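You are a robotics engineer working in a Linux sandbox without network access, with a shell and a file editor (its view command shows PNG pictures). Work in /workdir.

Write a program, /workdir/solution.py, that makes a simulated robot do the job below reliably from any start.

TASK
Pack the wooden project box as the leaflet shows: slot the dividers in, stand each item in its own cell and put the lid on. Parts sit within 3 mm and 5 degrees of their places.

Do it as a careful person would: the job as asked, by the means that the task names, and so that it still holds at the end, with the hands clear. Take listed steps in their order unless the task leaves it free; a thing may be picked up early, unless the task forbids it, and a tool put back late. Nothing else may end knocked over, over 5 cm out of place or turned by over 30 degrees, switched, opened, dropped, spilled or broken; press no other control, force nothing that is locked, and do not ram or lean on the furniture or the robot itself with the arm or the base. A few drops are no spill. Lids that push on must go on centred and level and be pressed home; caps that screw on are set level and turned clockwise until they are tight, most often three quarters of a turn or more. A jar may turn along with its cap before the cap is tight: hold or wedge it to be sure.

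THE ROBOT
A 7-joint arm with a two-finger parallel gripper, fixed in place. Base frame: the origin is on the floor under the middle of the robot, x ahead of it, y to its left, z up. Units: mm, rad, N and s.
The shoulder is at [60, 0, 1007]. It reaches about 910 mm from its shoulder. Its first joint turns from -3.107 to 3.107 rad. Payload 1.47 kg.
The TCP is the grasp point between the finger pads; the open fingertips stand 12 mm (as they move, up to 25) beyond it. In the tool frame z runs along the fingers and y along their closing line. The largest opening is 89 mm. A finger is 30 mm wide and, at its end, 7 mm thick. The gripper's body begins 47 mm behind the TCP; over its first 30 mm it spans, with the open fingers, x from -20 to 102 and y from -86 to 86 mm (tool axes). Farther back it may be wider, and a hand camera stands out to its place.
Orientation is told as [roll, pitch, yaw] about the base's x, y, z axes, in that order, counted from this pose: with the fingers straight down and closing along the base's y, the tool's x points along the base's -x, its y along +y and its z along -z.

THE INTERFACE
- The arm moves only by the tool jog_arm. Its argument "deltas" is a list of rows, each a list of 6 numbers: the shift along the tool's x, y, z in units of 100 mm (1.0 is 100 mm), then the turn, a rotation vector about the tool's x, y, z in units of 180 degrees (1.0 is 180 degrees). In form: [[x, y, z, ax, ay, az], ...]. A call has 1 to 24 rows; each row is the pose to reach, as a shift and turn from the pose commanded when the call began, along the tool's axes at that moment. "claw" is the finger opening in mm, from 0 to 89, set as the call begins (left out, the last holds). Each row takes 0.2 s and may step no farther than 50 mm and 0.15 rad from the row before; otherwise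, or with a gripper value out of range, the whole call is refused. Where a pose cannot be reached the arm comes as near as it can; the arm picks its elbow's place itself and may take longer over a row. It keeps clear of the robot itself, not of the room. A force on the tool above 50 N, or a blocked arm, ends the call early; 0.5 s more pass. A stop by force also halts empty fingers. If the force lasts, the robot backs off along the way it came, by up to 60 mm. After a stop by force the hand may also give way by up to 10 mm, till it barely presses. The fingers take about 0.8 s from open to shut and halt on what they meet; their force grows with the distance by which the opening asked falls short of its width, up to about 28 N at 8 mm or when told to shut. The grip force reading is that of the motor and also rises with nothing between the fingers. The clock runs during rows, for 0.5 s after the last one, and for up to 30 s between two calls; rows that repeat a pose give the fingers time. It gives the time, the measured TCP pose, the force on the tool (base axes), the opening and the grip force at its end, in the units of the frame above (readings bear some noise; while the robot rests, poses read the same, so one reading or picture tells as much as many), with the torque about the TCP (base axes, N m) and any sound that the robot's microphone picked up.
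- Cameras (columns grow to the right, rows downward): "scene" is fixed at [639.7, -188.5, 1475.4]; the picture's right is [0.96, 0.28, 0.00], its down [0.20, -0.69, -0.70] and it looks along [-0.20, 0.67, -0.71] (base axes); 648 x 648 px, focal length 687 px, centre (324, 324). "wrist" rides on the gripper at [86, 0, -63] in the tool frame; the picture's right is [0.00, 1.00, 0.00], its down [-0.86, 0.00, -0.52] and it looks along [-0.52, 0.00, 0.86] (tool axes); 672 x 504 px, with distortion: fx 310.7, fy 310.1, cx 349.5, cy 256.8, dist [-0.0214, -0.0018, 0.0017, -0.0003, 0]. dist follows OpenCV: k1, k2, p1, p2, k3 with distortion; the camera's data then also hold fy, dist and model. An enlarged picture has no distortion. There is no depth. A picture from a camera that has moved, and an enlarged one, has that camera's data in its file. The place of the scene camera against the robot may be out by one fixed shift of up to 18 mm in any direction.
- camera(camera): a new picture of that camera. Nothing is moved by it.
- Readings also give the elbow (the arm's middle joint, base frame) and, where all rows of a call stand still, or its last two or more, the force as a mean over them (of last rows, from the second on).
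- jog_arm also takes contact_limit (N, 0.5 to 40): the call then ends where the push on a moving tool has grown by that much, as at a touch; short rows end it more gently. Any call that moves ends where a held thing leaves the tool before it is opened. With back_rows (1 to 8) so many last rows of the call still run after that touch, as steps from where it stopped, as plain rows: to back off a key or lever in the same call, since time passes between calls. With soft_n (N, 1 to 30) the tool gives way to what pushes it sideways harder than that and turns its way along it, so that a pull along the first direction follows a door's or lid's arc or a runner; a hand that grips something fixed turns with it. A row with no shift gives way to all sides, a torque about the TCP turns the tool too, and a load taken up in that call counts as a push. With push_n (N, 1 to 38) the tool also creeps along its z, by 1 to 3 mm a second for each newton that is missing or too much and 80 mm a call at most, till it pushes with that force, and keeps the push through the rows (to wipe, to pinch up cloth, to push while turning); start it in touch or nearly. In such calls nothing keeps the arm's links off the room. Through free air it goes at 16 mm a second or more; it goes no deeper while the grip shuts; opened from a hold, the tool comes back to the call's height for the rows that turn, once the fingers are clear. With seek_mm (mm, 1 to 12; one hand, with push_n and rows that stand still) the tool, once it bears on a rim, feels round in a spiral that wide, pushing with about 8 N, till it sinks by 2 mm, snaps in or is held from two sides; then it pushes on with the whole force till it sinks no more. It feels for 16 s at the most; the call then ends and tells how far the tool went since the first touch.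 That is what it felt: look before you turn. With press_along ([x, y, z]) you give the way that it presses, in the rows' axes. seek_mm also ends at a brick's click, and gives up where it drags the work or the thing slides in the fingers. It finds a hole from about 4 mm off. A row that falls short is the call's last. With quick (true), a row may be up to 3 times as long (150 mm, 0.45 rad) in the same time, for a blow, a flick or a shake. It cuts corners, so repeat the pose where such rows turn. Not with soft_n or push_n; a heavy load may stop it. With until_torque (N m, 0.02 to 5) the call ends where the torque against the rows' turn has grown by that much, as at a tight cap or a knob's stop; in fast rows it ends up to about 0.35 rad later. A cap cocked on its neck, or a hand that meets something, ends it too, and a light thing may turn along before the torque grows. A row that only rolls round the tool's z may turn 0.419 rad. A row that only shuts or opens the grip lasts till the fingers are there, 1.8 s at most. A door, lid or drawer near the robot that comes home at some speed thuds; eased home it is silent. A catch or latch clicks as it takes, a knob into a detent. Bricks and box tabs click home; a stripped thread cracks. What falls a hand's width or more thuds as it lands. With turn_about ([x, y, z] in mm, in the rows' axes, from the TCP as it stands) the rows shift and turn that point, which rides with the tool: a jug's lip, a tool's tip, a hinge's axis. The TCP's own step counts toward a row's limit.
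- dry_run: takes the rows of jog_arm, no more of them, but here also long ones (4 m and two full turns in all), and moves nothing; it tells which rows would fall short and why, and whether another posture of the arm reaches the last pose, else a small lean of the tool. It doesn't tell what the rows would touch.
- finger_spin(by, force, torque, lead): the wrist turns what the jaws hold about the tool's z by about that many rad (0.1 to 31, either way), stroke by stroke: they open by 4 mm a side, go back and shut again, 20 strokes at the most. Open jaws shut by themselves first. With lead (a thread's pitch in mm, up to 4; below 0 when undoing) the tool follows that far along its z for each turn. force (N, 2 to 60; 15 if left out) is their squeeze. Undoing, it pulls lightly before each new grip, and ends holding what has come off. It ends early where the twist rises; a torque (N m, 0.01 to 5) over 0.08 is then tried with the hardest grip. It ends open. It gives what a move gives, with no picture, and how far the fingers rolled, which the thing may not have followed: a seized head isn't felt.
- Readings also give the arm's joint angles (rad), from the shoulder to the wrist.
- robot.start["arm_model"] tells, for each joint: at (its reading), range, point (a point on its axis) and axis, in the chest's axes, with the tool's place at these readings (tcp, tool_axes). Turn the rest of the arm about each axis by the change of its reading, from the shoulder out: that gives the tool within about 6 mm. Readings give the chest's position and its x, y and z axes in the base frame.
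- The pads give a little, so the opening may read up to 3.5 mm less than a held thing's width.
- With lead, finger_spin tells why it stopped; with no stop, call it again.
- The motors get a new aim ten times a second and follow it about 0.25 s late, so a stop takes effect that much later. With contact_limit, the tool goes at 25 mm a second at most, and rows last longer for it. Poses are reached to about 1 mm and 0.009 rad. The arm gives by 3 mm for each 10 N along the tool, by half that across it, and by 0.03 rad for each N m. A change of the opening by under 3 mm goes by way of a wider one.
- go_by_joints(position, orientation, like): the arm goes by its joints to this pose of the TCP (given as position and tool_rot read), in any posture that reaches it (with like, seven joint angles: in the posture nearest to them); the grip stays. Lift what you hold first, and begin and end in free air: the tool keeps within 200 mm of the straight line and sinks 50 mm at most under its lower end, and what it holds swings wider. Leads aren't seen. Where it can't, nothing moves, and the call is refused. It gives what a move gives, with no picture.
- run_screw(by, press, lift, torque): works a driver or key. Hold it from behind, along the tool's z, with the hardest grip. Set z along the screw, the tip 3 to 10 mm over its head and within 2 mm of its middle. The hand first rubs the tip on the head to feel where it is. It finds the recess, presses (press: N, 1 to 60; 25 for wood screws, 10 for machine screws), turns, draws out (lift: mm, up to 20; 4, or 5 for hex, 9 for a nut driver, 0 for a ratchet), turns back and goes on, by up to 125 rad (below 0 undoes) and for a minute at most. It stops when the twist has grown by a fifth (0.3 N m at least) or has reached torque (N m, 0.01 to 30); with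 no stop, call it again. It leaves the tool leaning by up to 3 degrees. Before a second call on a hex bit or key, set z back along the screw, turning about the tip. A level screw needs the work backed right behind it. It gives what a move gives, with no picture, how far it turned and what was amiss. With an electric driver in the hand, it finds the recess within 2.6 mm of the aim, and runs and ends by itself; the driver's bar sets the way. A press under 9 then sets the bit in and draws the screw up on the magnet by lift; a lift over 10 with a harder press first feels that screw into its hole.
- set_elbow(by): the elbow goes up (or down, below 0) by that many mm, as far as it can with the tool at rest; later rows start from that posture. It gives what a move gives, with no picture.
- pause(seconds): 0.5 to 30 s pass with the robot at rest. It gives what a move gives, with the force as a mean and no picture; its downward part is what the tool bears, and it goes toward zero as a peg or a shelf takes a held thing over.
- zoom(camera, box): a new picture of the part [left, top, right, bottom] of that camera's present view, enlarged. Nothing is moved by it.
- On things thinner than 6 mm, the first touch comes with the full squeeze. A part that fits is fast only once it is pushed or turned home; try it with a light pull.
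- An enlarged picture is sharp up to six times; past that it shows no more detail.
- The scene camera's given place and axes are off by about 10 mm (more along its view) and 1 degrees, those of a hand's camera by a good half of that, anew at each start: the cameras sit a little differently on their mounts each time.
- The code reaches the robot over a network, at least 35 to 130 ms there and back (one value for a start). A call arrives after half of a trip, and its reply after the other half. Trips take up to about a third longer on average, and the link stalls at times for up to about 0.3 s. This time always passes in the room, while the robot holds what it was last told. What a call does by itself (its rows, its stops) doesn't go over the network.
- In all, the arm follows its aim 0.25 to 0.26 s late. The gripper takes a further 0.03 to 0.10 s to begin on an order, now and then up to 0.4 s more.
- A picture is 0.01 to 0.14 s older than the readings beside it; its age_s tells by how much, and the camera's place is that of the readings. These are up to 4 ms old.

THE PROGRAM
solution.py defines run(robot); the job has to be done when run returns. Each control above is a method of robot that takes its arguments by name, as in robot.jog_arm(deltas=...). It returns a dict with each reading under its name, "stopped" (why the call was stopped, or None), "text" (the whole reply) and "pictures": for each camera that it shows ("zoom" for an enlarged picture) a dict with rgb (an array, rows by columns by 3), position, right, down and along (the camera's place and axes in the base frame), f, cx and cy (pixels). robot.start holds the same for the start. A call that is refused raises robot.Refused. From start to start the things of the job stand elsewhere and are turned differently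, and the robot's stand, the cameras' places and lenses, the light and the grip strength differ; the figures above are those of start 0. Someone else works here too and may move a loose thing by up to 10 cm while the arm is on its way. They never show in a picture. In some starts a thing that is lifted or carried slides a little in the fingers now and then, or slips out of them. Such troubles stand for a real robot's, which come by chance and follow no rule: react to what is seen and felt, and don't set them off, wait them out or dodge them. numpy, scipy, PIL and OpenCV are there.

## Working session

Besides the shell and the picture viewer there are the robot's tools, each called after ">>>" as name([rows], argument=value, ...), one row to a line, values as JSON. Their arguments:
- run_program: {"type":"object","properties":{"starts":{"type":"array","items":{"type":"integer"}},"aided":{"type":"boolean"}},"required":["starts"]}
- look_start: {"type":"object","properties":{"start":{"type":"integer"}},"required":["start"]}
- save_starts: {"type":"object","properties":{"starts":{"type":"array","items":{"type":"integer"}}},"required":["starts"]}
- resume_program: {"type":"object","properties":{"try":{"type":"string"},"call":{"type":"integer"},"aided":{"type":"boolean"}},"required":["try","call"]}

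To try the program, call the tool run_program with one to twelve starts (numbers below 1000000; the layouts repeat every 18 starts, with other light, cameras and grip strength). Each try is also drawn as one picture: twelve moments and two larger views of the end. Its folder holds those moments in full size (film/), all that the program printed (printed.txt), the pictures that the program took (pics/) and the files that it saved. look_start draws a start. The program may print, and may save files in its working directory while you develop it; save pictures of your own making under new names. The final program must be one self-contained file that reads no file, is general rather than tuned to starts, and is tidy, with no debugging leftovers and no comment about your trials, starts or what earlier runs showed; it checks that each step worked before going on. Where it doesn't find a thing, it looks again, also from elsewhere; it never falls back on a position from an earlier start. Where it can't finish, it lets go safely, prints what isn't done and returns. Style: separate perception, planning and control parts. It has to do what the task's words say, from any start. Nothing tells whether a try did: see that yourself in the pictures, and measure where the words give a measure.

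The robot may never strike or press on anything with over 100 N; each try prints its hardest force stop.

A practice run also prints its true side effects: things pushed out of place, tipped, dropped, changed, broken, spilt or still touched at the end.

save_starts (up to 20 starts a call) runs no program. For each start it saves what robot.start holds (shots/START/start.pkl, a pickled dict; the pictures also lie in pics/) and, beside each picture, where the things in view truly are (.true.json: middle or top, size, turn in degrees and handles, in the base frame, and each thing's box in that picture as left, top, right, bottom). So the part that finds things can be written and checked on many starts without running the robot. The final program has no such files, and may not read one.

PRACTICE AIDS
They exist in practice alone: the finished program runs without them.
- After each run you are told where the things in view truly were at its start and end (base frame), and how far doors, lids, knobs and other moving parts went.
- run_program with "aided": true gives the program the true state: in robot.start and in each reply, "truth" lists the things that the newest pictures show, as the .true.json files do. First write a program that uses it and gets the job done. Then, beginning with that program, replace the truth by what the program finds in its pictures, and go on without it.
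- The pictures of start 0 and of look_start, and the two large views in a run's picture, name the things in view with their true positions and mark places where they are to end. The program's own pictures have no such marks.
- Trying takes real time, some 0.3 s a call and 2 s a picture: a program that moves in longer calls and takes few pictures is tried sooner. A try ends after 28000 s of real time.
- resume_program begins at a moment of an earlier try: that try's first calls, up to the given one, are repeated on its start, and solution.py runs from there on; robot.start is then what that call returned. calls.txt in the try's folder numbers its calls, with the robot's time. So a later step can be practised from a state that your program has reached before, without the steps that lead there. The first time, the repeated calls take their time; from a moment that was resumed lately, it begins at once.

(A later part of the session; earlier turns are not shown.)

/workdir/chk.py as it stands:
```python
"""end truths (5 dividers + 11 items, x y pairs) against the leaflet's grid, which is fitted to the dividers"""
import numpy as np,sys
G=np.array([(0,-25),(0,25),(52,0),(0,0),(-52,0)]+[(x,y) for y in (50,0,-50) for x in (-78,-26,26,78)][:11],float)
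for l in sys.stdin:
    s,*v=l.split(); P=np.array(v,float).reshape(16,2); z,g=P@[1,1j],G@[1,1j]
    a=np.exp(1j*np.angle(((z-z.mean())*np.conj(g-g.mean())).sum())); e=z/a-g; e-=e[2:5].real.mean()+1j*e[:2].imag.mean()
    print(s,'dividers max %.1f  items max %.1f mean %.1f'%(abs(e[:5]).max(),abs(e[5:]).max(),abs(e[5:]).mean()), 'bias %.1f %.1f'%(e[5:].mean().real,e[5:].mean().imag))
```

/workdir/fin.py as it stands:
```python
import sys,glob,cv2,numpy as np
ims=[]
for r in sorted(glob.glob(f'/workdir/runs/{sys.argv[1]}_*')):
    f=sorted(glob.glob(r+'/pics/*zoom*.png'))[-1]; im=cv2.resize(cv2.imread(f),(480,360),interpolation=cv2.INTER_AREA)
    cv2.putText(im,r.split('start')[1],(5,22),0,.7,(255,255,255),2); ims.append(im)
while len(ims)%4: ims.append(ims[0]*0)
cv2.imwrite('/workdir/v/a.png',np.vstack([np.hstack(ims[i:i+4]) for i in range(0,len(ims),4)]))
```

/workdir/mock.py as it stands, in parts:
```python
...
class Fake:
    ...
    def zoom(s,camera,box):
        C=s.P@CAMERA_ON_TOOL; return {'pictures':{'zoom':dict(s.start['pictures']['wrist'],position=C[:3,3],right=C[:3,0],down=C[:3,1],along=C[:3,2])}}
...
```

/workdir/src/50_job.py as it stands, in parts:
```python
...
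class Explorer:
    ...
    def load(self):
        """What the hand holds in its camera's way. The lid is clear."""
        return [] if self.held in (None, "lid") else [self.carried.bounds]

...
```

>>> run_program(starts=[55,57,58,60,64,71,54,56,59,61,62,63])

```text
start 55: the program ran to its end; ended at 775 s after 367 calls; force stops 0; side effects: none; picture: runs/016_start55/film.png
truly, at the start (base frame, mm): long divider middle [528.0, -65.0, 767.0], turned -90.0 degrees; long divider middle [559.0, -65.0, 767.0], turned -90.0 degrees; short divider middle [435.0, -65.0, 767.0], turned -90.0 degrees; short divider middle [466.0, -65.0, 767.0], turned -90.0 degrees; short divider middle [497.0, -65.0, 767.0], turned -90.0 degrees; small dye bottle middle [490.0, 100.0, 778.0], turned 171.0 degrees; small dye bottle middle [489.0, 611.0, 769.0], turned -135.0 degrees; small dye bottle middle [453.0, 181.0, 778.0], turned 38.0 degrees; small dye bottle middle [607.0, 426.0, 778.0], turned -98.0 degrees; waxed thread spool middle [567.0, 640.0, 768.0], turned -24.0 degrees; waxed thread spool middle [503.0, 412.0, 777.0], turned -99.0 degrees; waxed thread spool middle [701.0, 461.0, 777.0], turned -162.0 degrees; waxed thread spool middle [406.0, 268.0, 777.0], turned 66.0 degrees; edge slicker middle [468.0, 249.0, 778.0], turned -150.0 degrees; beeswax stick middle [433.0, 417.0, 776.0], turned -35.0 degrees; rivet tin middle [660.0, 525.0, 776.0], turned -22.0 degrees
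truly, at the end (base frame, mm): long divider middle [601.0, 195.0, 772.0], turned -90.0 degrees; long divider middle [651.0, 195.0, 772.0], turned -90.0 degrees; short divider middle [626.0, 143.0, 772.0], turned 0.0 degrees; short divider middle [626.0, 195.0, 772.0], turned 0.0 degrees; short divider middle [625.0, 247.0, 772.0], turned 0.0 degrees; small dye bottle middle [675.0, 273.0, 783.0], turned -159.0 degrees; small dye bottle middle [675.0, 221.0, 783.0], turned 175.0 degrees; small dye bottle middle [674.0, 169.0, 783.0], turned 18.0 degrees; small dye bottle middle [675.0, 117.0, 783.0], turned -98.0 degrees; waxed thread spool middle [625.0, 273.0, 782.0], turned 36.0 degrees; waxed thread spool middle [625.0, 220.0, 782.0], turned -89.0 degrees; waxed thread spool middle [624.0, 169.0, 782.0], turned -152.0 degrees; waxed thread spool middle [626.0, 117.0, 782.0], turned 106.0 degrees; edge slicker middle [575.0, 273.0, 783.0], turned 180.0 degrees; beeswax stick middle [575.0, 221.0, 781.0], turned -84.0 degrees; rivet tin middle [575.0, 169.0, 781.0], turned -63.0 degrees
The box is packed and its lid is on.

start 57: the program ran to its end; ended at 842 s after 381 calls; force stops 0; side effects: none; picture: runs/016_start57/film.png
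truly, at the start (base frame, mm): long divider middle [667.0, 9.0, 767.0], turned -45.0 degrees; long divider middle [689.0, 31.0, 767.0], turned -45.0 degrees; short divider middle [601.0, -57.0, 767.0], turned -45.0 degrees; short divider middle [623.0, -35.0, 767.0], turned -45.0 degrees; short divider middle [645.0, -13.0, 767.0], turned -45.0 degrees; small dye bottle middle [362.0, 270.0, 778.0], turned 151.0 degrees; small dye bottle middle [154.0, 498.0, 755.0], turned -134.0 degrees; small dye bottle middle [220.0, 349.0, 778.0], turned -128.0 degrees; small dye bottle middle [372.0, 431.0, 778.0], turned -173.0 degrees; waxed thread spool middle [414.0, 483.0, 777.0], turned -4.0 degrees; waxed thread spool middle [315.0, 361.0, 777.0], turned 134.0 degrees; waxed thread spool middle [243.0, 573.0, 768.0], turned -114.0 degrees; waxed thread spool middle [412.0, 166.0, 777.0], turned -89.0 degrees; edge slicker middle [270.0, 293.0, 778.0], turned -21.0 degrees; beeswax stick middle [520.0, 115.0, 776.0], turned -86.0 degrees; rivet tin middle [137.0, 386.0, 776.0], turned 82.0 degrees
truly, at the end (base frame, mm): long divider middle [534.0, 245.0, 772.0], turned -45.0 degrees; long divider middle [570.0, 280.0, 772.0], turned -45.0 degrees; short divider middle [589.0, 226.0, 772.0], turned 45.0 degrees; short divider middle [552.0, 263.0, 772.0], turned 45.0 degrees; short divider middle [515.0, 300.0, 772.0], turned 45.0 degrees; small dye bottle middle [532.0, 353.0, 783.0], turned 117.0 degrees; small dye bottle middle [569.0, 316.0, 783.0], turned 41.0 degrees; small dye bottle middle [605.0, 279.0, 783.0], turned -153.0 degrees; small dye bottle middle [642.0, 243.0, 783.0], turned 142.0 degrees; waxed thread spool middle [496.0, 318.0, 782.0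], turned -88.0 degrees; waxed thread spool middle [533.0, 281.0, 782.0], turned 79.0 degrees; waxed thread spool middle [570.0, 244.0, 782.0], turned 171.0 degrees; waxed thread spool middle [607.0, 207.0, 782.0], turned -154.0 degrees; edge slicker middle [461.0, 282.0, 783.0], turned -26.0 degrees; beeswax stick middle [498.0, 246.0, 781.0], turned -51.0 degrees; rivet tin middle [533.0, 209.0, 781.0], turned 47.0 degrees
orange bottle: the fingers did not close on it
The box is packed and its lid is on.

start 58: the program ran to its end; ended at 811 s after 370 calls; force stops 0; side effects: none; picture: runs/016_start58/film.png
truly, at the start (base frame, mm): long divider middle [525.0, 80.0, 767.0], turned -45.0 degrees; long divider middle [547.0, 102.0, 767.0], turned -45.0 degrees; short divider middle [460.0, 14.0, 767.0], turned -45.0 degrees; short divider middle [482.0, 36.0, 767.0], turned -45.0 degrees; short divider middle [503.0, 58.0, 767.0], turned -45.0 degrees; small dye bottle middle [250.0, 261.0, 778.0], turned -92.0 degrees; small dye bottle middle [130.0, 659.0, 769.0], turned -44.0 degrees; small dye bottle middle [269.0, 177.0, 778.0], turned -168.0 degrees; small dye bottle middle [281.0, 514.0, 778.0], turned 166.0 degrees; waxed thread spool middle [337.0, 222.0, 777.0], turned 115.0 degrees; waxed thread spool middle [110.0, 484.0, 777.0], turned -128.0 degrees; waxed thread spool middle [165.0, 435.0, 777.0], turned -138.0 degrees; waxed thread spool middle [224.0, 605.0, 777.0], turned -98.0 degrees; edge slicker middle [73.0, 530.0, 778.0], turned 48.0 degrees; beeswax stick middle [-9.0, 513.0, 767.0], turned -53.0 degrees; rivet tin middle [60.0, 590.0, 767.0], turned 54.0 degrees
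truly, at the end (base frame, mm): long divider middle [393.0, 319.0, 772.0], turned -45.0 degrees; long divider middle [429.0, 355.0, 772.0], turned -45.0 degrees; short divider middle [448.0, 300.0, 772.0], turned 45.0 degrees; short divider middle [411.0, 337.0, 772.0], turned 45.0 degrees; short divider middle [374.0, 374.0, 772.0], turned 45.0 degrees; small dye bottle middle [392.0, 428.0, 783.0], turned -58.0 degrees; small dye bottle middle [427.0, 390.0, 783.0], turned -79.0 degrees; small dye bottle middle [464.0, 355.0, 783.0], turned -163.0 degrees; small dye bottle middle [502.0, 316.0, 783.0], turned -176.0 degrees; waxed thread spool middle [356.0, 392.0, 782.0], turned -160.0 degrees; waxed thread spool middle [392.0, 355.0, 782.0], turned -113.0 degrees; waxed thread spool middle [429.0, 319.0, 782.0], turned -123.0 degrees; waxed thread spool middle [467.0, 281.0, 782.0], turned -42.0 degrees; edge slicker middle [320.0, 357.0, 783.0], turned 3.0 degrees; beeswax stick middle [356.0, 320.0, 781.0], turned -108.0 degrees; rivet tin middle [393.0, 283.0, 781.0], turned 13.0 degrees
short divider 3: it slipped out of the fingers
short divider 3: it is not where it was
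The box is packed and its lid is on.

start 60: the program ran to its end; ended at 868 s after 394 calls; force stops 0; side effects: none; picture: runs/016_start60/film.png
truly, at the start (base frame, mm): long divider middle [596.0, 221.0, 767.0], turned -45.0 degrees; long divider middle [618.0, 243.0, 767.0], turned -45.0 degrees; short divider middle [530.0, 156.0, 767.0], turned -45.0 degrees; short divider middle [552.0, 177.0, 767.0], turned -45.0 degrees; short divider middle [574.0, 199.0, 767.0], turned -45.0 degrees; small dye bottle middle [314.0, 704.0, 778.0], turned 64.0 degrees; small dye bottle middle [92.0, 715.0, 769.0], turned 31.0 degrees; small dye bottle middle [232.0, 502.0, 778.0], turned 111.0 degrees; small dye bottle middle [280.0, 761.0, 778.0], turned -34.0 degrees; waxed thread spool middle [351.0, 662.0, 777.0], turned 139.0 degrees; waxed thread spool middle [151.0, 551.0, 777.0], turned -168.0 degrees; waxed thread spool middle [194.0, 816.0, 757.0], turned 43.0 degrees; waxed thread spool middle [267.0, 379.0, 777.0], turned 161.0 degrees; edge slicker middle [255.0, 442.0, 778.0], turned 138.0 degrees; beeswax stick middle [218.0, 587.0, 776.0], turned 12.0 degrees; rivet tin middle [298.0, 623.0, 776.0], turned 111.0 degrees
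truly, at the end (base frame, mm): long divider middle [463.0, 458.0, 772.0], turned -44.0 degrees; long divider middle [497.0, 494.0, 772.0], turned -44.0 degrees; short divider middle [517.0, 440.0, 772.0], turned 45.0 degrees; short divider middle [480.0, 476.0, 772.0], turned 46.0 degrees; short divider middle [443.0, 513.0, 772.0], turned 46.0 degrees; small dye bottle middle [458.0, 566.0, 783.0], turned 29.0 degrees; small dye bottle middle [495.0, 530.0, 783.0], turned -13.0 degrees; small dye bottle middle [533.0, 493.0, 783.0], turned 87.0 degrees; small dye bottle middle [569.0, 457.0, 783.0], turned -68.0 degrees; waxed thread spool middle [423.0, 531.0, 782.0], turned -156.0 degrees; waxed thread spool middle [461.0, 494.0, 782.0], turned -152.0 degrees; waxed thread spool middle [498.0, 458.0, 782.0], turned 82.0 degrees; waxed thread spool middle [535.0, 422.0, 782.0], turned 67.0 degrees; edge slicker middle [389.0, 494.0, 783.0], turned 113.0 degrees; beeswax stick middle [426.0, 458.0, 781.0], turned -12.0 degrees; rivet tin middle [462.0, 422.0, 781.0], turned 87.0 degrees
The box is packed and its lid is on.

start 64: the program ran to its end; ended at 948 s after 441 calls; force stops 0; side effects: none; picture: runs/016_start64/film.png
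truly, at the start (base frame, mm): long divider middle [528.0, -115.0, 767.0], turned -90.0 degrees; long divider middle [559.0, -115.0, 767.0], turned -90.0 degrees; short divider middle [435.0, -115.0, 767.0], turned -90.0 degrees; short divider middle [466.0, -115.0, 767.0], turned -90.0 degrees; short divider middle [497.0, -115.0, 767.0], turned -90.0 degrees; small dye bottle middle [528.0, 506.0, 778.0], turned 52.0 degrees; small dye bottle middle [572.0, 446.0, 778.0], turned -98.0 degrees; small dye bottle middle [495.0, 70.0, 778.0], turned 106.0 degrees; small dye bottle middle [418.0, 599.0, 755.0], turned 178.0 degrees; waxed thread spool middle [509.0, 396.0, 777.0], turned -86.0 degrees; waxed thread spool middle [432.0, 453.0, 777.0], turned -160.0 degrees; waxed thread spool middle [691.0, 391.0, 777.0], turned 77.0 degrees; waxed thread spool middle [428.0, 342.0, 777.0], turned 34.0 degrees; edge slicker middle [684.0, 542.0, 778.0], turned -56.0 degrees; beeswax stick middle [579.0, 587.0, 767.0], turned -154.0 degrees; rivet tin middle [681.0, 318.0, 776.0], turned -138.0 degrees
truly, at the end (base frame, mm): long divider middle [598.0, 145.0, 772.0], turned -90.0 degrees; long divider middle [648.0, 145.0, 772.0], turned -90.0 degrees; short divider middle [623.0, 93.0, 772.0], turned 0.0 degrees; short divider middle [624.0, 145.0, 772.0], turned 0.0 degrees; short divider middle [624.0, 197.0, 772.0], turned 0.0 degrees; small dye bottle middle [674.0, 223.0, 783.0], turned 42.0 degrees; small dye bottle middle [674.0, 170.0, 783.0], turned -138.0 degrees; small dye bottle middle [674.0, 119.0, 783.0], turned 96.0 degrees; small dye bottle middle [674.0, 66.0, 783.0], turned -135.0 degrees; waxed thread spool middle [622.0, 223.0, 782.0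], turned -46.0 degrees; waxed thread spool middle [624.0, 171.0, 782.0], turned -160.0 degrees; waxed thread spool middle [624.0, 119.0, 782.0], turned 97.0 degrees; waxed thread spool middle [624.0, 66.0, 782.0], turned 74.0 degrees; edge slicker middle [574.0, 221.0, 783.0], turned -116.0 degrees; beeswax stick middle [573.0, 170.0, 781.0], turned 156.0 degrees; rivet tin middle [574.0, 119.0, 781.0], turned -168.0 degrees
leather stamp: the fingers did not close on it
The box is packed and its lid is on.

start 71: the program ran to its end; ended at 830 s after 379 calls; force stops 0; side effects: none; picture: runs/016_start71/film.png
truly, at the start (base frame, mm): long divider middle [525.0, 221.0, 767.0], turned -45.0 degrees; long divider middle [547.0, 243.0, 767.0], turned -45.0 degrees; short divider middle [460.0, 155.0, 767.0], turned -45.0 degrees; short divider middle [482.0, 177.0, 767.0], turned -45.0 degrees; short divider middle [504.0, 199.0, 767.0], turned -45.0 degrees; small dye bottle middle [395.0, 304.0, 778.0], turned 131.0 degrees; small dye bottle middle [154.0, 655.0, 778.0], turned 111.0 degrees; small dye bottle middle [91.0, 540.0, 778.0], turned -6.0 degrees; small dye bottle middle [133.0, 461.0, 778.0], turned -125.0 degrees; waxed thread spool middle [212.0, 382.0, 777.0], turned 54.0 degrees; waxed thread spool middle [226.0, 705.0, 777.0], turned -82.0 degrees; waxed thread spool middle [69.0, 743.0, 768.0], turned -110.0 degrees; waxed thread spool middle [292.0, 354.0, 777.0], turned 17.0 degrees; edge slicker middle [296.0, 682.0, 778.0], turned 14.0 degrees; beeswax stick middle [3.0, 683.0, 756.0], turned 46.0 degrees; rivet tin middle [225.0, 472.0, 776.0], turned -22.0 degrees
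truly, at the end (base frame, mm): long divider middle [394.0, 456.0, 772.0], turned -45.0 degrees; long divider middle [429.0, 491.0, 772.0], turned -45.0 degrees; short divider middle [449.0, 436.0, 772.0], turned 45.0 degrees; short divider middle [412.0, 474.0, 772.0], turned 45.0 degrees; short divider middle [375.0, 510.0, 772.0], turned 45.0 degrees; small dye bottle middle [391.0, 563.0, 783.0], turned 176.0 degrees; small dye bottle middle [429.0, 527.0, 783.0], turned 76.0 degrees; small dye bottle middle [465.0, 490.0, 783.0], turned -51.0 degrees; small dye bottle middle [502.0, 452.0, 783.0], turned -120.0 degrees; waxed thread spool middle [357.0, 528.0, 782.0], turned 109.0 degrees; waxed thread spool middle [393.0, 491.0, 782.0], turned -67.0 degrees; waxed thread spool middle [430.0, 454.0, 782.0], turned -104.0 degrees; waxed thread spool middle [467.0, 417.0, 782.0], turned 82.0 degrees; edge slicker middle [322.0, 494.0, 783.0], turned -11.0 degrees; beeswax stick middle [359.0, 456.0, 781.0], turned 76.0 degrees; rivet tin middle [396.0, 419.0, 781.0], turned -47.0 degrees
The box is packed and its lid is on.

start 54: the program ran to its end; ended at 834 s after 397 calls; force stops 0; side effects: none; picture: runs/016_start54/film.png
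truly, at the start (base frame, mm): long divider middle [596.0, 221.0, 767.0], turned -45.0 degrees; long divider middle [618.0, 243.0, 767.0], turned -45.0 degrees; short divider middle [530.0, 156.0, 767.0], turned -45.0 degrees; short divider middle [552.0, 177.0, 767.0], turned -45.0 degrees; short divider middle [574.0, 199.0, 767.0], turned -45.0 degrees; small dye bottle middle [222.0, 570.0, 778.0], turned -3.0 degrees; small dye bottle middle [223.0, 453.0, 778.0], turned 75.0 degrees; small dye bottle middle [295.0, 346.0, 778.0], turned 95.0 degrees; small dye bottle middle [314.0, 686.0, 778.0], turned 50.0 degrees; waxed thread spool middle [191.0, 710.0, 777.0], turned -153.0 degrees; waxed thread spool middle [334.0, 426.0, 777.0], turned 89.0 degrees; waxed thread spool middle [102.0, 588.0, 777.0], turned 114.0 degrees; waxed thread spool middle [464.0, 296.0, 777.0], turned 24.0 degrees; edge slicker middle [351.0, 640.0, 778.0], turned -120.0 degrees; beeswax stick middle [239.0, 789.0, 776.0], turned -32.0 degrees; rivet tin middle [95.0, 696.0, 767.0], turned 124.0 degrees
truly, at the end (base frame, mm): long divider middle [461.0, 455.0, 772.0], turned -45.0 degrees; long divider middle [497.0, 490.0, 772.0], turned -45.0 degrees; short divider middle [516.0, 436.0, 772.0], turned 45.0 degrees; short divider middle [479.0, 472.0, 772.0], turned 45.0 degrees; short divider middle [442.0, 509.0, 772.0], turned 45.0 degrees; small dye bottle middle [459.0, 562.0, 783.0], turned 12.0 degrees; small dye bottle middle [496.0, 526.0, 783.0], turned 50.0 degrees; small dye bottle middle [532.0, 489.0, 783.0], turned 75.0 degrees; small dye bottle middle [569.0, 453.0, 783.0], turned 22.0 degrees; waxed thread spool middle [423.0, 528.0, 782.0], turned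 -99.0 degrees; waxed thread spool middle [460.0, 492.0, 782.0], turned 123.0 degrees; waxed thread spool middle [496.0, 454.0, 782.0], turned 120.0 degrees; waxed thread spool middle [535.0, 417.0, 782.0], turned -51.0 degrees; edge slicker middle [389.0, 492.0, 783.0], turned -145.0 degrees; beeswax stick middle [425.0, 455.0, 781.0], turned -36.0 degrees; rivet tin middle [462.0, 418.0, 781.0], turned 79.0 degrees
cream spool: it slipped out of the fingers
The box is packed and its lid is on.

start 56: the program ran to its end; ended at 772 s after 354 calls; force stops 0; side effects: none; picture: runs/016_start56/film.png
truly, at the start (base frame, mm): long divider middle [525.0, 151.0, 767.0], turned -45.0 degrees; long divider middle [547.0, 172.0, 767.0], turned -45.0 degrees; short divider middle [460.0, 85.0, 767.0], turned -45.0 degrees; short divider middle [482.0, 107.0, 767.0], turned -45.0 degrees; short divider middle [503.0, 129.0, 767.0], turned -45.0 degrees; small dye bottle middle [322.0, 211.0, 778.0], turned 103.0 degrees; small dye bottle middle [90.0, 702.0, 769.0], turned 52.0 degrees; small dye bottle middle [177.0, 556.0, 778.0], turned -14.0 degrees; small dye bottle middle [350.0, 593.0, 778.0], turned 7.0 degrees; waxed thread spool middle [234.0, 674.0, 777.0], turned 71.0 degrees; waxed thread spool middle [58.0, 441.0, 777.0], turned -50.0 degrees; waxed thread spool middle [21.0, 523.0, 777.0], turned -11.0 degrees; waxed thread spool middle [127.0, 488.0, 777.0], turned 110.0 degrees; edge slicker middle [2.0, 595.0, 769.0], turned -75.0 degrees; beeswax stick middle [195.0, 463.0, 776.0], turned -96.0 degrees; rivet tin middle [260.0, 347.0, 776.0], turned 133.0 degrees
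truly, at the end (base frame, mm): long divider middle [393.0, 385.0, 772.0], turned -45.0 degrees; long divider middle [428.0, 420.0, 772.0], turned -45.0 degrees; short divider middle [448.0, 366.0, 772.0], turned 45.0 degrees; short divider middle [410.0, 402.0, 772.0], turned 45.0 degrees; short divider middle [373.0, 439.0, 772.0], turned 45.0 degrees; small dye bottle middle [391.0, 492.0, 783.0], turned 148.0 degrees; small dye bottle middle [427.0, 455.0, 783.0], turned 7.0 degrees; small dye bottle middle [464.0, 419.0, 783.0], turned -36.0 degrees; small dye bottle middle [500.0, 381.0, 783.0], turned 32.0 degrees; waxed thread spool middle [355.0, 457.0, 782.0], turned 116.0 degrees; waxed thread spool middle [392.0, 420.0, 782.0], turned -46.0 degrees; waxed thread spool middle [428.0, 384.0, 782.0], turned -6.0 degrees; waxed thread spool middle [465.0, 346.0, 782.0], turned 154.0 degrees; edge slicker middle [320.0, 423.0, 783.0], turned -129.0 degrees; beeswax stick middle [357.0, 386.0, 781.0], turned -121.0 degrees; rivet tin middle [393.0, 348.0, 781.0], turned 118.0 degrees
blue bottle: the fingers did not close on it
The box is packed and its lid is on.

start 59: the program ran to its end; ended at 876 s after 417 calls; force stops 0; side effects: none; picture: runs/016_start59/film.png
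truly, at the start (base frame, mm): long divider middle [561.0, 257.0, 767.0], turned -45.0 degrees; long divider middle [583.0, 279.0, 767.0], turned -45.0 degrees; short divider middle [495.0, 191.0, 767.0], turned -45.0 degrees; short divider middle [517.0, 213.0, 767.0], turned -45.0 degrees; short divider middle [539.0, 235.0, 767.0], turned -45.0 degrees; small dye bottle middle [197.0, 820.0, 778.0], turned -177.0 degrees; small dye bottle middle [132.0, 527.0, 778.0], turned -38.0 degrees; small dye bottle middle [370.0, 697.0, 778.0], turned 170.0 degrees; small dye bottle middle [9.0, 697.0, 769.0], turned -168.0 degrees; waxed thread spool middle [334.0, 628.0, 777.0], turned 25.0 degrees; waxed thread spool middle [228.0, 425.0, 777.0], turned 119.0 degrees; waxed thread spool middle [60.0, 636.0, 777.0], turned -61.0 degrees; waxed thread spool middle [264.0, 559.0, 777.0], turned -49.0 degrees; edge slicker middle [320.0, 445.0, 778.0], turned 48.0 degrees; beeswax stick middle [100.0, 564.0, 776.0], turned -125.0 degrees; rivet tin middle [288.0, 738.0, 776.0], turned 47.0 degrees
truly, at the end (base frame, mm): long divider middle [429.0, 493.0, 772.0], turned -45.0 degrees; long divider middle [465.0, 529.0, 772.0], turned -45.0 degrees; short divider middle [484.0, 475.0, 772.0], turned 45.0 degrees; short divider middle [447.0, 511.0, 772.0], turned 45.0 degrees; short divider middle [410.0, 548.0, 772.0], turned 45.0 degrees; small dye bottle middle [426.0, 601.0, 783.0], turned 168.0 degrees; small dye bottle middle [462.0, 564.0, 783.0], turned -68.0 degrees; small dye bottle middle [500.0, 528.0, 783.0], turned 125.0 degrees; small dye bottle middle [537.0, 490.0, 783.0], turned -175.0 degrees; waxed thread spool middle [391.0, 566.0, 782.0],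 turned 90.0 degrees; waxed thread spool middle [428.0, 529.0, 782.0], turned 144.0 degrees; waxed thread spool middle [465.0, 492.0, 782.0], turned -57.0 degrees; waxed thread spool middle [503.0, 455.0, 782.0], turned 8.0 degrees; edge slicker middle [355.0, 529.0, 783.0], turned 36.0 degrees; beeswax stick middle [393.0, 495.0, 781.0], turned -166.0 degrees; rivet tin middle [430.0, 457.0, 781.0], turned 22.0 degrees
orange bottle: the fingers did not close on it
teal spool: it slipped out of the fingers
The box is packed and its lid is on.

start 61: the program ran to its end; ended at 766 s after 367 calls; force stops 0; side effects: none; picture: runs/016_start61/film.png
truly, at the start (base frame, mm): long divider middle [478.0, -115.0, 767.0], turned -90.0 degrees; long divider middle [509.0, -115.0, 767.0], turned -90.0 degrees; short divider middle [385.0, -115.0, 767.0], turned -90.0 degrees; short divider middle [416.0, -115.0, 767.0], turned -90.0 degrees; short divider middle [447.0, -115.0, 767.0], turned -90.0 degrees; small dye bottle middle [627.0, 438.0, 778.0], turned 63.0 degrees; small dye bottle middle [500.0, 489.0, 778.0], turned 112.0 degrees; small dye bottle middle [648.0, 319.0, 778.0], turned -23.0 degrees; small dye bottle middle [637.0, 539.0, 778.0], turned 64.0 degrees; waxed thread spool middle [374.0, 206.0, 777.0], turned 83.0 degrees; waxed thread spool middle [449.0, 188.0, 777.0], turned -64.0 degrees; waxed thread spool middle [409.0, 595.0, 768.0], turned 55.0 degrees; waxed thread spool middle [384.0, 87.0, 777.0], turned -86.0 degrees; edge slicker middle [503.0, 412.0, 778.0], turned 25.0 degrees; beeswax stick middle [570.0, 590.0, 767.0], turned -109.0 degrees; rivet tin middle [485.0, 581.0, 767.0], turned -136.0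 degrees
truly, at the end (base frame, mm): long divider middle [549.0, 146.0, 772.0], turned -90.0 degrees; long divider middle [599.0, 146.0, 772.0], turned -90.0 degrees; short divider middle [574.0, 94.0, 772.0], turned 0.0 degrees; short divider middle [574.0, 146.0, 772.0], turned 0.0 degrees; short divider middle [575.0, 198.0, 772.0], turned 0.0 degrees; small dye bottle middle [624.0, 224.0, 783.0], turned 24.0 degrees; small dye bottle middle [624.0, 172.0, 783.0], turned 62.0 degrees; small dye bottle middle [624.0, 119.0, 783.0], turned -53.0 degrees; small dye bottle middle [625.0, 67.0, 783.0], turned 74.0 degrees; waxed thread spool middle [574.0, 223.0, 782.0], turned 133.0 degrees; waxed thread spool middle [573.0, 172.0, 782.0], turned -45.0 degrees; waxed thread spool middle [576.0, 120.0, 782.0], turned 45.0 degrees; waxed thread spool middle [574.0, 68.0, 782.0], turned -26.0 degrees; edge slicker middle [525.0, 224.0, 783.0], turned -15.0 degrees; beeswax stick middle [524.0, 171.0, 781.0], turned -149.0 degrees; rivet tin middle [525.0, 120.0, 781.0], turned 174.0 degrees
The box is packed and its lid is on.

start 62: the program ran to its end; ended at 752 s after 343 calls; force stops 0; side effects: none; picture: runs/016_start62/film.png
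truly, at the start (base frame, mm): long divider middle [738.0, 9.0, 767.0], turned -45.0 degrees; long divider middle [759.0, 31.0, 767.0], turned -45.0 degrees; short divider middle [672.0, -57.0, 767.0], turned -45.0 degrees; short divider middle [694.0, -35.0, 767.0], turned -45.0 degrees; short divider middle [716.0, -13.0, 767.0], turned -45.0 degrees; small dye bottle middle [180.0, 442.0, 769.0], turned -54.0 degrees; small dye bottle middle [369.0, 516.0, 778.0], turned -153.0 degrees; small dye bottle middle [479.0, 335.0, 778.0], turned 59.0 degrees; small dye bottle middle [542.0, 139.0, 778.0], turned -97.0 degrees; waxed thread spool middle [399.0, 349.0, 777.0], turned -164.0 degrees; waxed thread spool middle [258.0, 526.0, 768.0], turned 93.0 degrees; waxed thread spool middle [519.0, 441.0, 777.0], turned 97.0 degrees; waxed thread spool middle [281.0, 333.0, 777.0], turned 68.0 degrees; edge slicker middle [440.0, 160.0, 778.0], turned -126.0 degrees; beeswax stick middle [472.0, 525.0, 776.0], turned -113.0 degrees; rivet tin middle [214.0, 380.0, 776.0], turned 2.0 degrees
truly, at the end (base frame, mm): long divider middle [603.0, 244.0, 772.0], turned -45.0 degrees; long divider middle [638.0, 280.0, 772.0], turned -45.0 degrees; short divider middle [657.0, 225.0, 772.0], turned 45.0 degrees; short divider middle [621.0, 262.0, 772.0], turned 45.0 degrees; short divider middle [584.0, 299.0, 772.0], turned 45.0 degrees; small dye bottle middle [601.0, 353.0, 783.0], turned -79.0 degrees; small dye bottle middle [638.0, 316.0, 783.0], turned -168.0 degrees; small dye bottle middle [674.0, 278.0, 783.0], turned 94.0 degrees; small dye bottle middle [710.0, 243.0, 783.0], turned -112.0 degrees; waxed thread spool middle [566.0, 317.0, 782.0], turned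 111.0 degrees; waxed thread spool middle [602.0, 280.0, 782.0], turned 18.0 degrees; waxed thread spool middle [639.0, 244.0, 782.0], turned 52.0 degrees; waxed thread spool middle [676.0, 207.0, 782.0], turned -27.0 degrees; edge slicker middle [530.0, 282.0, 783.0], turned -92.0 degrees; beeswax stick middle [567.0, 244.0, 781.0], turned -118.0 degrees; rivet tin middle [604.0, 208.0, 781.0], turned -23.0 degrees
The box is packed and its lid is on.

start 63: the program ran to its end; ended at 704 s after 337 calls; force stops 0; side effects: none; picture: runs/016_start63/film.png
truly, at the start (base frame, mm): long divider middle [455.0, 221.0, 767.0], turned -45.0 degrees; long divider middle [477.0, 243.0, 767.0], turned -45.0 degrees; short divider middle [389.0, 155.0, 767.0], turned -45.0 degrees; short divider middle [411.0, 177.0, 767.0], turned -45.0 degrees; short divider middle [433.0, 199.0, 767.0], turned -45.0 degrees; small dye bottle middle [140.0, 676.0, 778.0], turned 148.0 degrees; small dye bottle middle [222.0, 711.0, 778.0], turned -156.0 degrees; small dye bottle middle [201.0, 645.0, 778.0], turned 177.0 degrees; small dye bottle middle [269.0, 365.0, 778.0], turned 59.0 degrees; waxed thread spool middle [-35.0, 730.0, 768.0], turned -112.0 degrees; waxed thread spool middle [141.0, 408.0, 777.0], turned -168.0 degrees; waxed thread spool middle [93.0, 741.0, 777.0], turned 36.0 degrees; waxed thread spool middle [19.0, 496.0, 777.0], turned -140.0 degrees; edge slicker middle [96.0, 501.0, 778.0], turned 153.0 degrees; beeswax stick middle [180.0, 342.0, 776.0], turned 95.0 degrees; rivet tin middle [-42.0, 643.0, 776.0], turned -125.0 degrees
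truly, at the end (base frame, mm): long divider middle [322.0, 457.0, 772.0], turned -45.0 degrees; long divider middle [358.0, 492.0, 772.0], turned -45.0 degrees; short divider middle [377.0, 438.0, 772.0], turned 45.0 degrees; short divider middle [340.0, 475.0, 772.0], turned 45.0 degrees; short divider middle [303.0, 511.0, 772.0], turned 45.0 degrees; small dye bottle middle [321.0, 564.0, 783.0], turned 152.0 degrees; small dye bottle middle [357.0, 528.0, 783.0], turned 169.0 degrees; small dye bottle middle [393.0, 492.0, 783.0], turned 142.0 degrees; small dye bottle middle [430.0, 454.0, 783.0], turned 84.0 degrees; waxed thread spool middle [284.0, 530.0, 782.0], turned -87.0 degrees; waxed thread spool middle [322.0, 493.0, 782.0], turned -154.0 degrees; waxed thread spool middle [358.0, 455.0, 782.0], turned 41.0 degrees; waxed thread spool middle [396.0, 419.0, 782.0], turned -105.0 degrees; edge slicker middle [249.0, 495.0, 783.0], turned 108.0 degrees; beeswax stick middle [286.0, 458.0, 781.0], turned 70.0 degrees; rivet tin middle [323.0, 421.0, 781.0], turned -180.0 degrees
The box is packed and its lid is on.
```

```bash
cd /workdir && python3 chk.py <<'E'
55 601 195 651 195 626 143 626 195 625 247 675 273 675 221 674 169 675 117 625 273 625 220 624 169 626 117 575 273 575 221 575 169
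57 534 245 570 280 589 226 552 263 515 300 532 353 569 316 605 279 642 243 496 318 533 281 570 244 607 207 461 282 498 246 533 209
58 393 319 429 355 448 300 411 337 374 374 392 428 427 390 464 355 502 316 356 392 392 355 429 319 467 281 320 357 356 320 393 283
60 463 458 497 494 517 440 480 476 443 513 458 566 495 530 533 493 569 457 423 531 461 494 498 458 535 422 389 494 426 458 462 422
64 598 145 648 145 623 93 624 145 624 197 674 223 674 170 674 119 674 66 622 223 624 171 624 119 624 66 574 221 573 170 574 119
71 394 456 429 491 449 436 412 474 375 510 391 563 429 527 465 490 502 452 357 528 393 491 430 454 467 417 322 494 359 456 396 419
54 461 455 497 490 516 436 479 472 442 509 459 562 496 526 532 489 569 453 423 528 460 492 496 454 535 417 389 492 425 455 462 418
56 393 385 428 420 448 366 410 402 373 439 391 492 427 455 464 419 500 381 355 457 392 420 428 384 465 346 320 423 357 386 393 348
59 429 493 465 529 484 475 447 511 410 548 426 601 462 564 500 528 537 490 391 566 428 529 465 492 503 455 355 529 393 495 430 457
61 549 146 599 146 574 94 574 146 575 198 624 224 624 172 624 119 625 67 574 223 573 172 576 120 574 68 525 224 524 171 525 120
62 603 244 638 280 657 225 621 262 584 299 601 353 638 316 674 278 710 243 566 317 602 280 639 244 676 207 530 282 567 244 604 208
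63 322 457 358 492 377 438 340 475 303 511 321 564 357 528 393 492 430 454 284 530 322 493 358 455 396 419 249 495 286 458 323 421
E
python3 fin.py 016; cmp solution.py v/final_016.py && echo same
```

```text
55 dividers max 0.9  items max 2.0 mean 1.1 bias 0.1 -1.1
57 dividers max 0.7  items max 1.7 mean 0.6 bias -0.1 -0.4
58 dividers max 0.5  items max 1.4 mean 0.9 bias -0.1 -0.3
60 dividers max 0.7  items max 1.7 mean 0.9 bias -0.3 -0.7
64 dividers max 1.2  items max 2.2 mean 1.2 bias 0.6 0.7
71 dividers max 0.9  items max 1.4 mean 0.9 bias 0.3 -0.2
54 dividers max 0.5  items max 1.5 mean 0.8 bias -0.2 -0.3
56 dividers max 1.0  items max 1.5 mean 0.9 bias 0.2 -0.7
59 dividers max 0.6  items max 1.9 mean 1.1 bias 0.1 -0.8
61 dividers max 1.0  items max 2.0 mean 0.9 bias 0.4 0.4
62 dividers max 0.5  items max 1.4 mean 0.6 bias 0.0 0.1
63 dividers max 0.5  items max 1.3 mean 0.7 bias 0.1 -0.2
same
```

View /workdir/v/a.png

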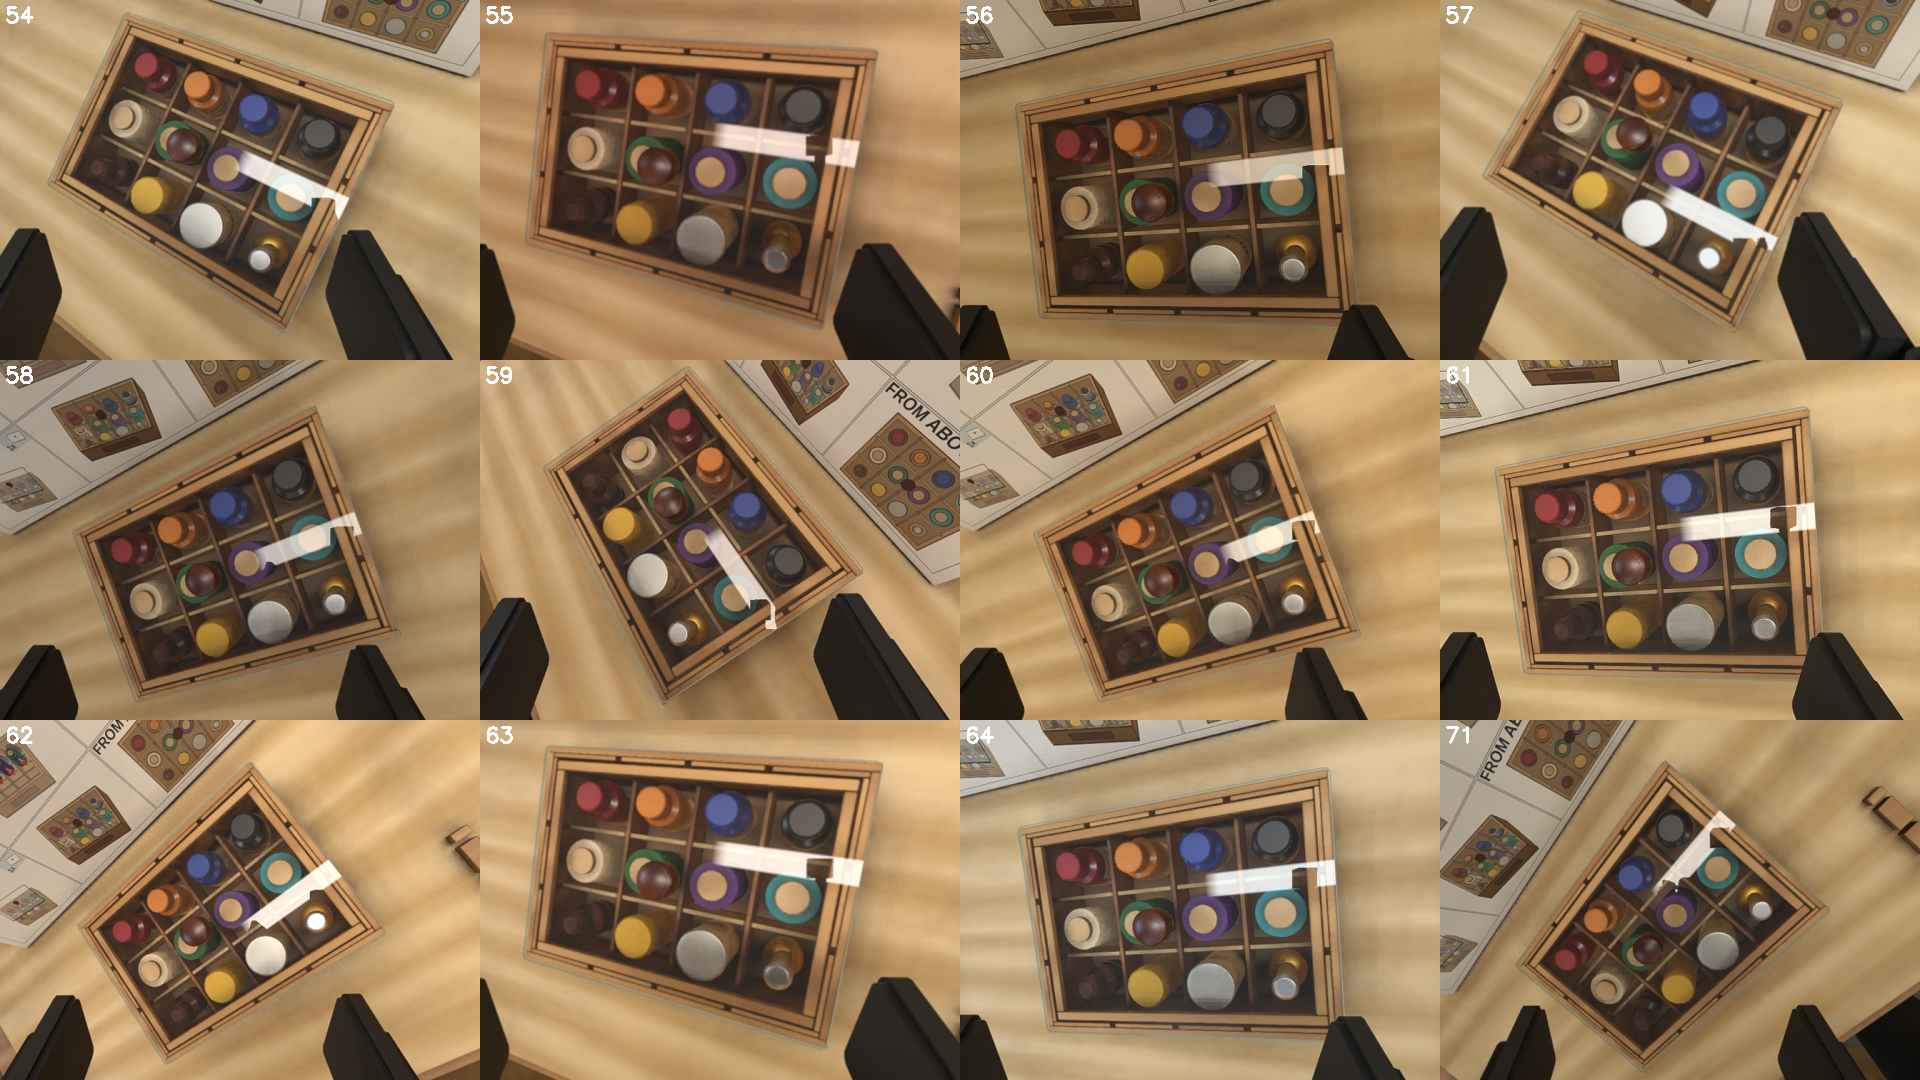

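View /workdir/runs/016_start58/film.png

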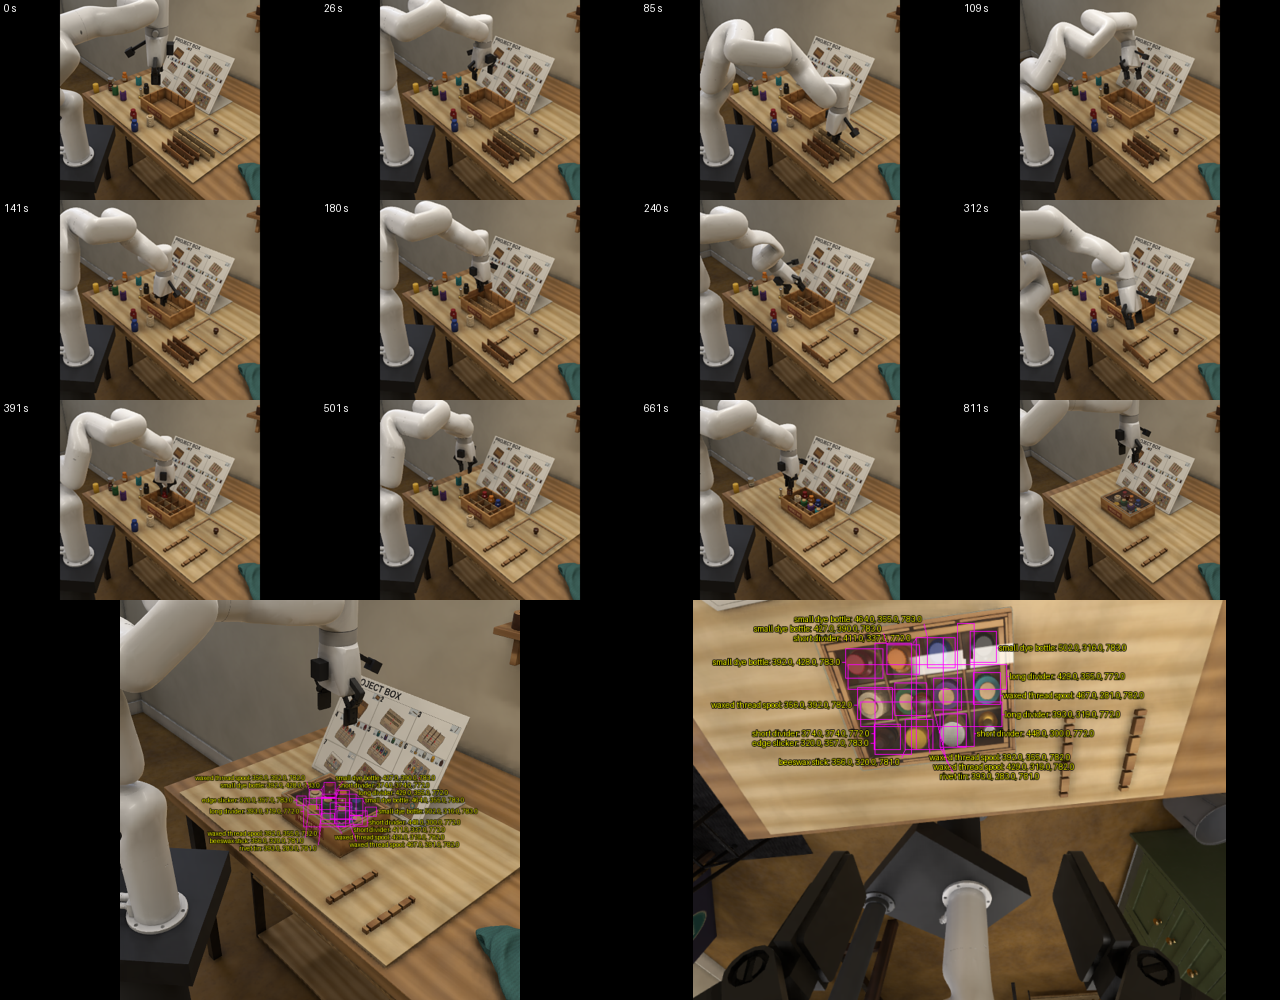

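```bash
cd /workdir && head -c 900 runs/016_start56/calls.txt; echo; ls runs/016_start56/pics | head -8; ls runs/016_start56/pics | wc -l; ls runs/016_start56; grep -n "claw" runs/016_start56/calls.txt | cut -c1-150 | sed -n 20,70p
```

```text
1 0.1 s zoom
2 3.8 s go_by_joints
3 7.3 s jog_arm
4 7.5 s zoom
5 10.3 s jog_arm
6 10.4 s zoom
7 13.5 s jog_arm
8 13.7 s zoom
9 17.1 s jog_arm
10 17.3 s zoom
11 19.8 s jog_arm
12 19.9 s zoom
13 24.2 s jog_arm
14 26.4 s go_by_joints
15 29.7 s jog_arm
16 29.8 s zoom
17 32.3 s jog_arm
18 32.5 s zoom
19 37.9 s jog_arm
20 38.0 s zoom
21 40.3 s jog_arm
22 40.5 s zoom
23 45.4 s jog_arm
24 45.5 s zoom
25 48.0 s jog_arm
26 48.2 s zoom
27 77.8 s jog_arm
28 77.9 s zoom
29 81.0 s jog_arm
30 81.2 s zoom
31 84.7 s jog_arm
32 84.9 s zoom
33 86.6 s jog_arm
34 88.8 s jog_arm
35 90.9 s jog_arm
36 92.8 s jog_arm
37 97.3 s jog_arm
38 97.5 s zoom
39 103.0 s jog_arm
40 107.9 s jog_arm
41 109.6 s jog_arm
42 111.1 s jog_arm
43 113.0 s jog_arm
44 115.9 s jog_arm
45 116.0 s zoom
46 119.2 s jog_arm
47 119.3 s zoom
48 122.7 s jog_arm
49 122.9 s zoom
50 126.0 s jog_arm
51 126.2 s zoom
52 129.7 s jog_arm
53 129.8 s zo
000_scene.json
000_scene.png
000_wrist.json
000_wrist.png
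001_zoom.json
001_zoom.png
005_zoom.json
005_zoom.png
194
calls.txt
film
film.png
pics
printed.txt
solution.py
```

```bash
cd /workdir && cat > miss.py <<'E'
import glob,json,cv2,numpy as np
rows=[]
for s,p in ((56,(177,556,778)),(59,(132,527,778)),(57,(154,498,755))):
    out=[]
    for f in sorted(glob.glob(f'runs/016_start{s}/pics/*zoom.json'))[14:]:
        c=json.load(open(f)); d=np.array(p)-c['position']
        u=c['cx']+c['f']*(d@c['right'])/(d@c['along']); v=c['cy']+c['f']*(d@c['down'])/(d@c['along'])
        im=cv2.imread(f[:-4]+'png'); h,w=im.shape[:2]
        if out or (abs(u-w/2)<w/4 and abs(v-h/2)<h/4 and c['f']>600):
            cv2.drawMarker(im,(int(u),int(v)),(0,255,0),0,30,2); im=cv2.resize(im,(320,240)); cv2.putText(im,f'{s} '+f.split('/')[-1][:3],(4,18),0,.6,(255,255,255),2); out.append(im)
        if len(out)==6: break
    rows.append(np.hstack(out))
fs=sorted(glob.glob('runs/016_start64/pics/*zoom.png'))[-22:-4]
ims=[cv2.putText(cv2.resize(cv2.imread(f),(320,240)),'64 '+f.split('/')[-1][:3],(4,18),0,.6,(255,255,255),2) for f in fs]
rows+=[np.hstack(ims[i:i+6]) for i in (0,6,12)]
cv2.imwrite('v/miss.png',np.vstack(rows))
E
python3 miss.py
```

```text
(no output)
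```

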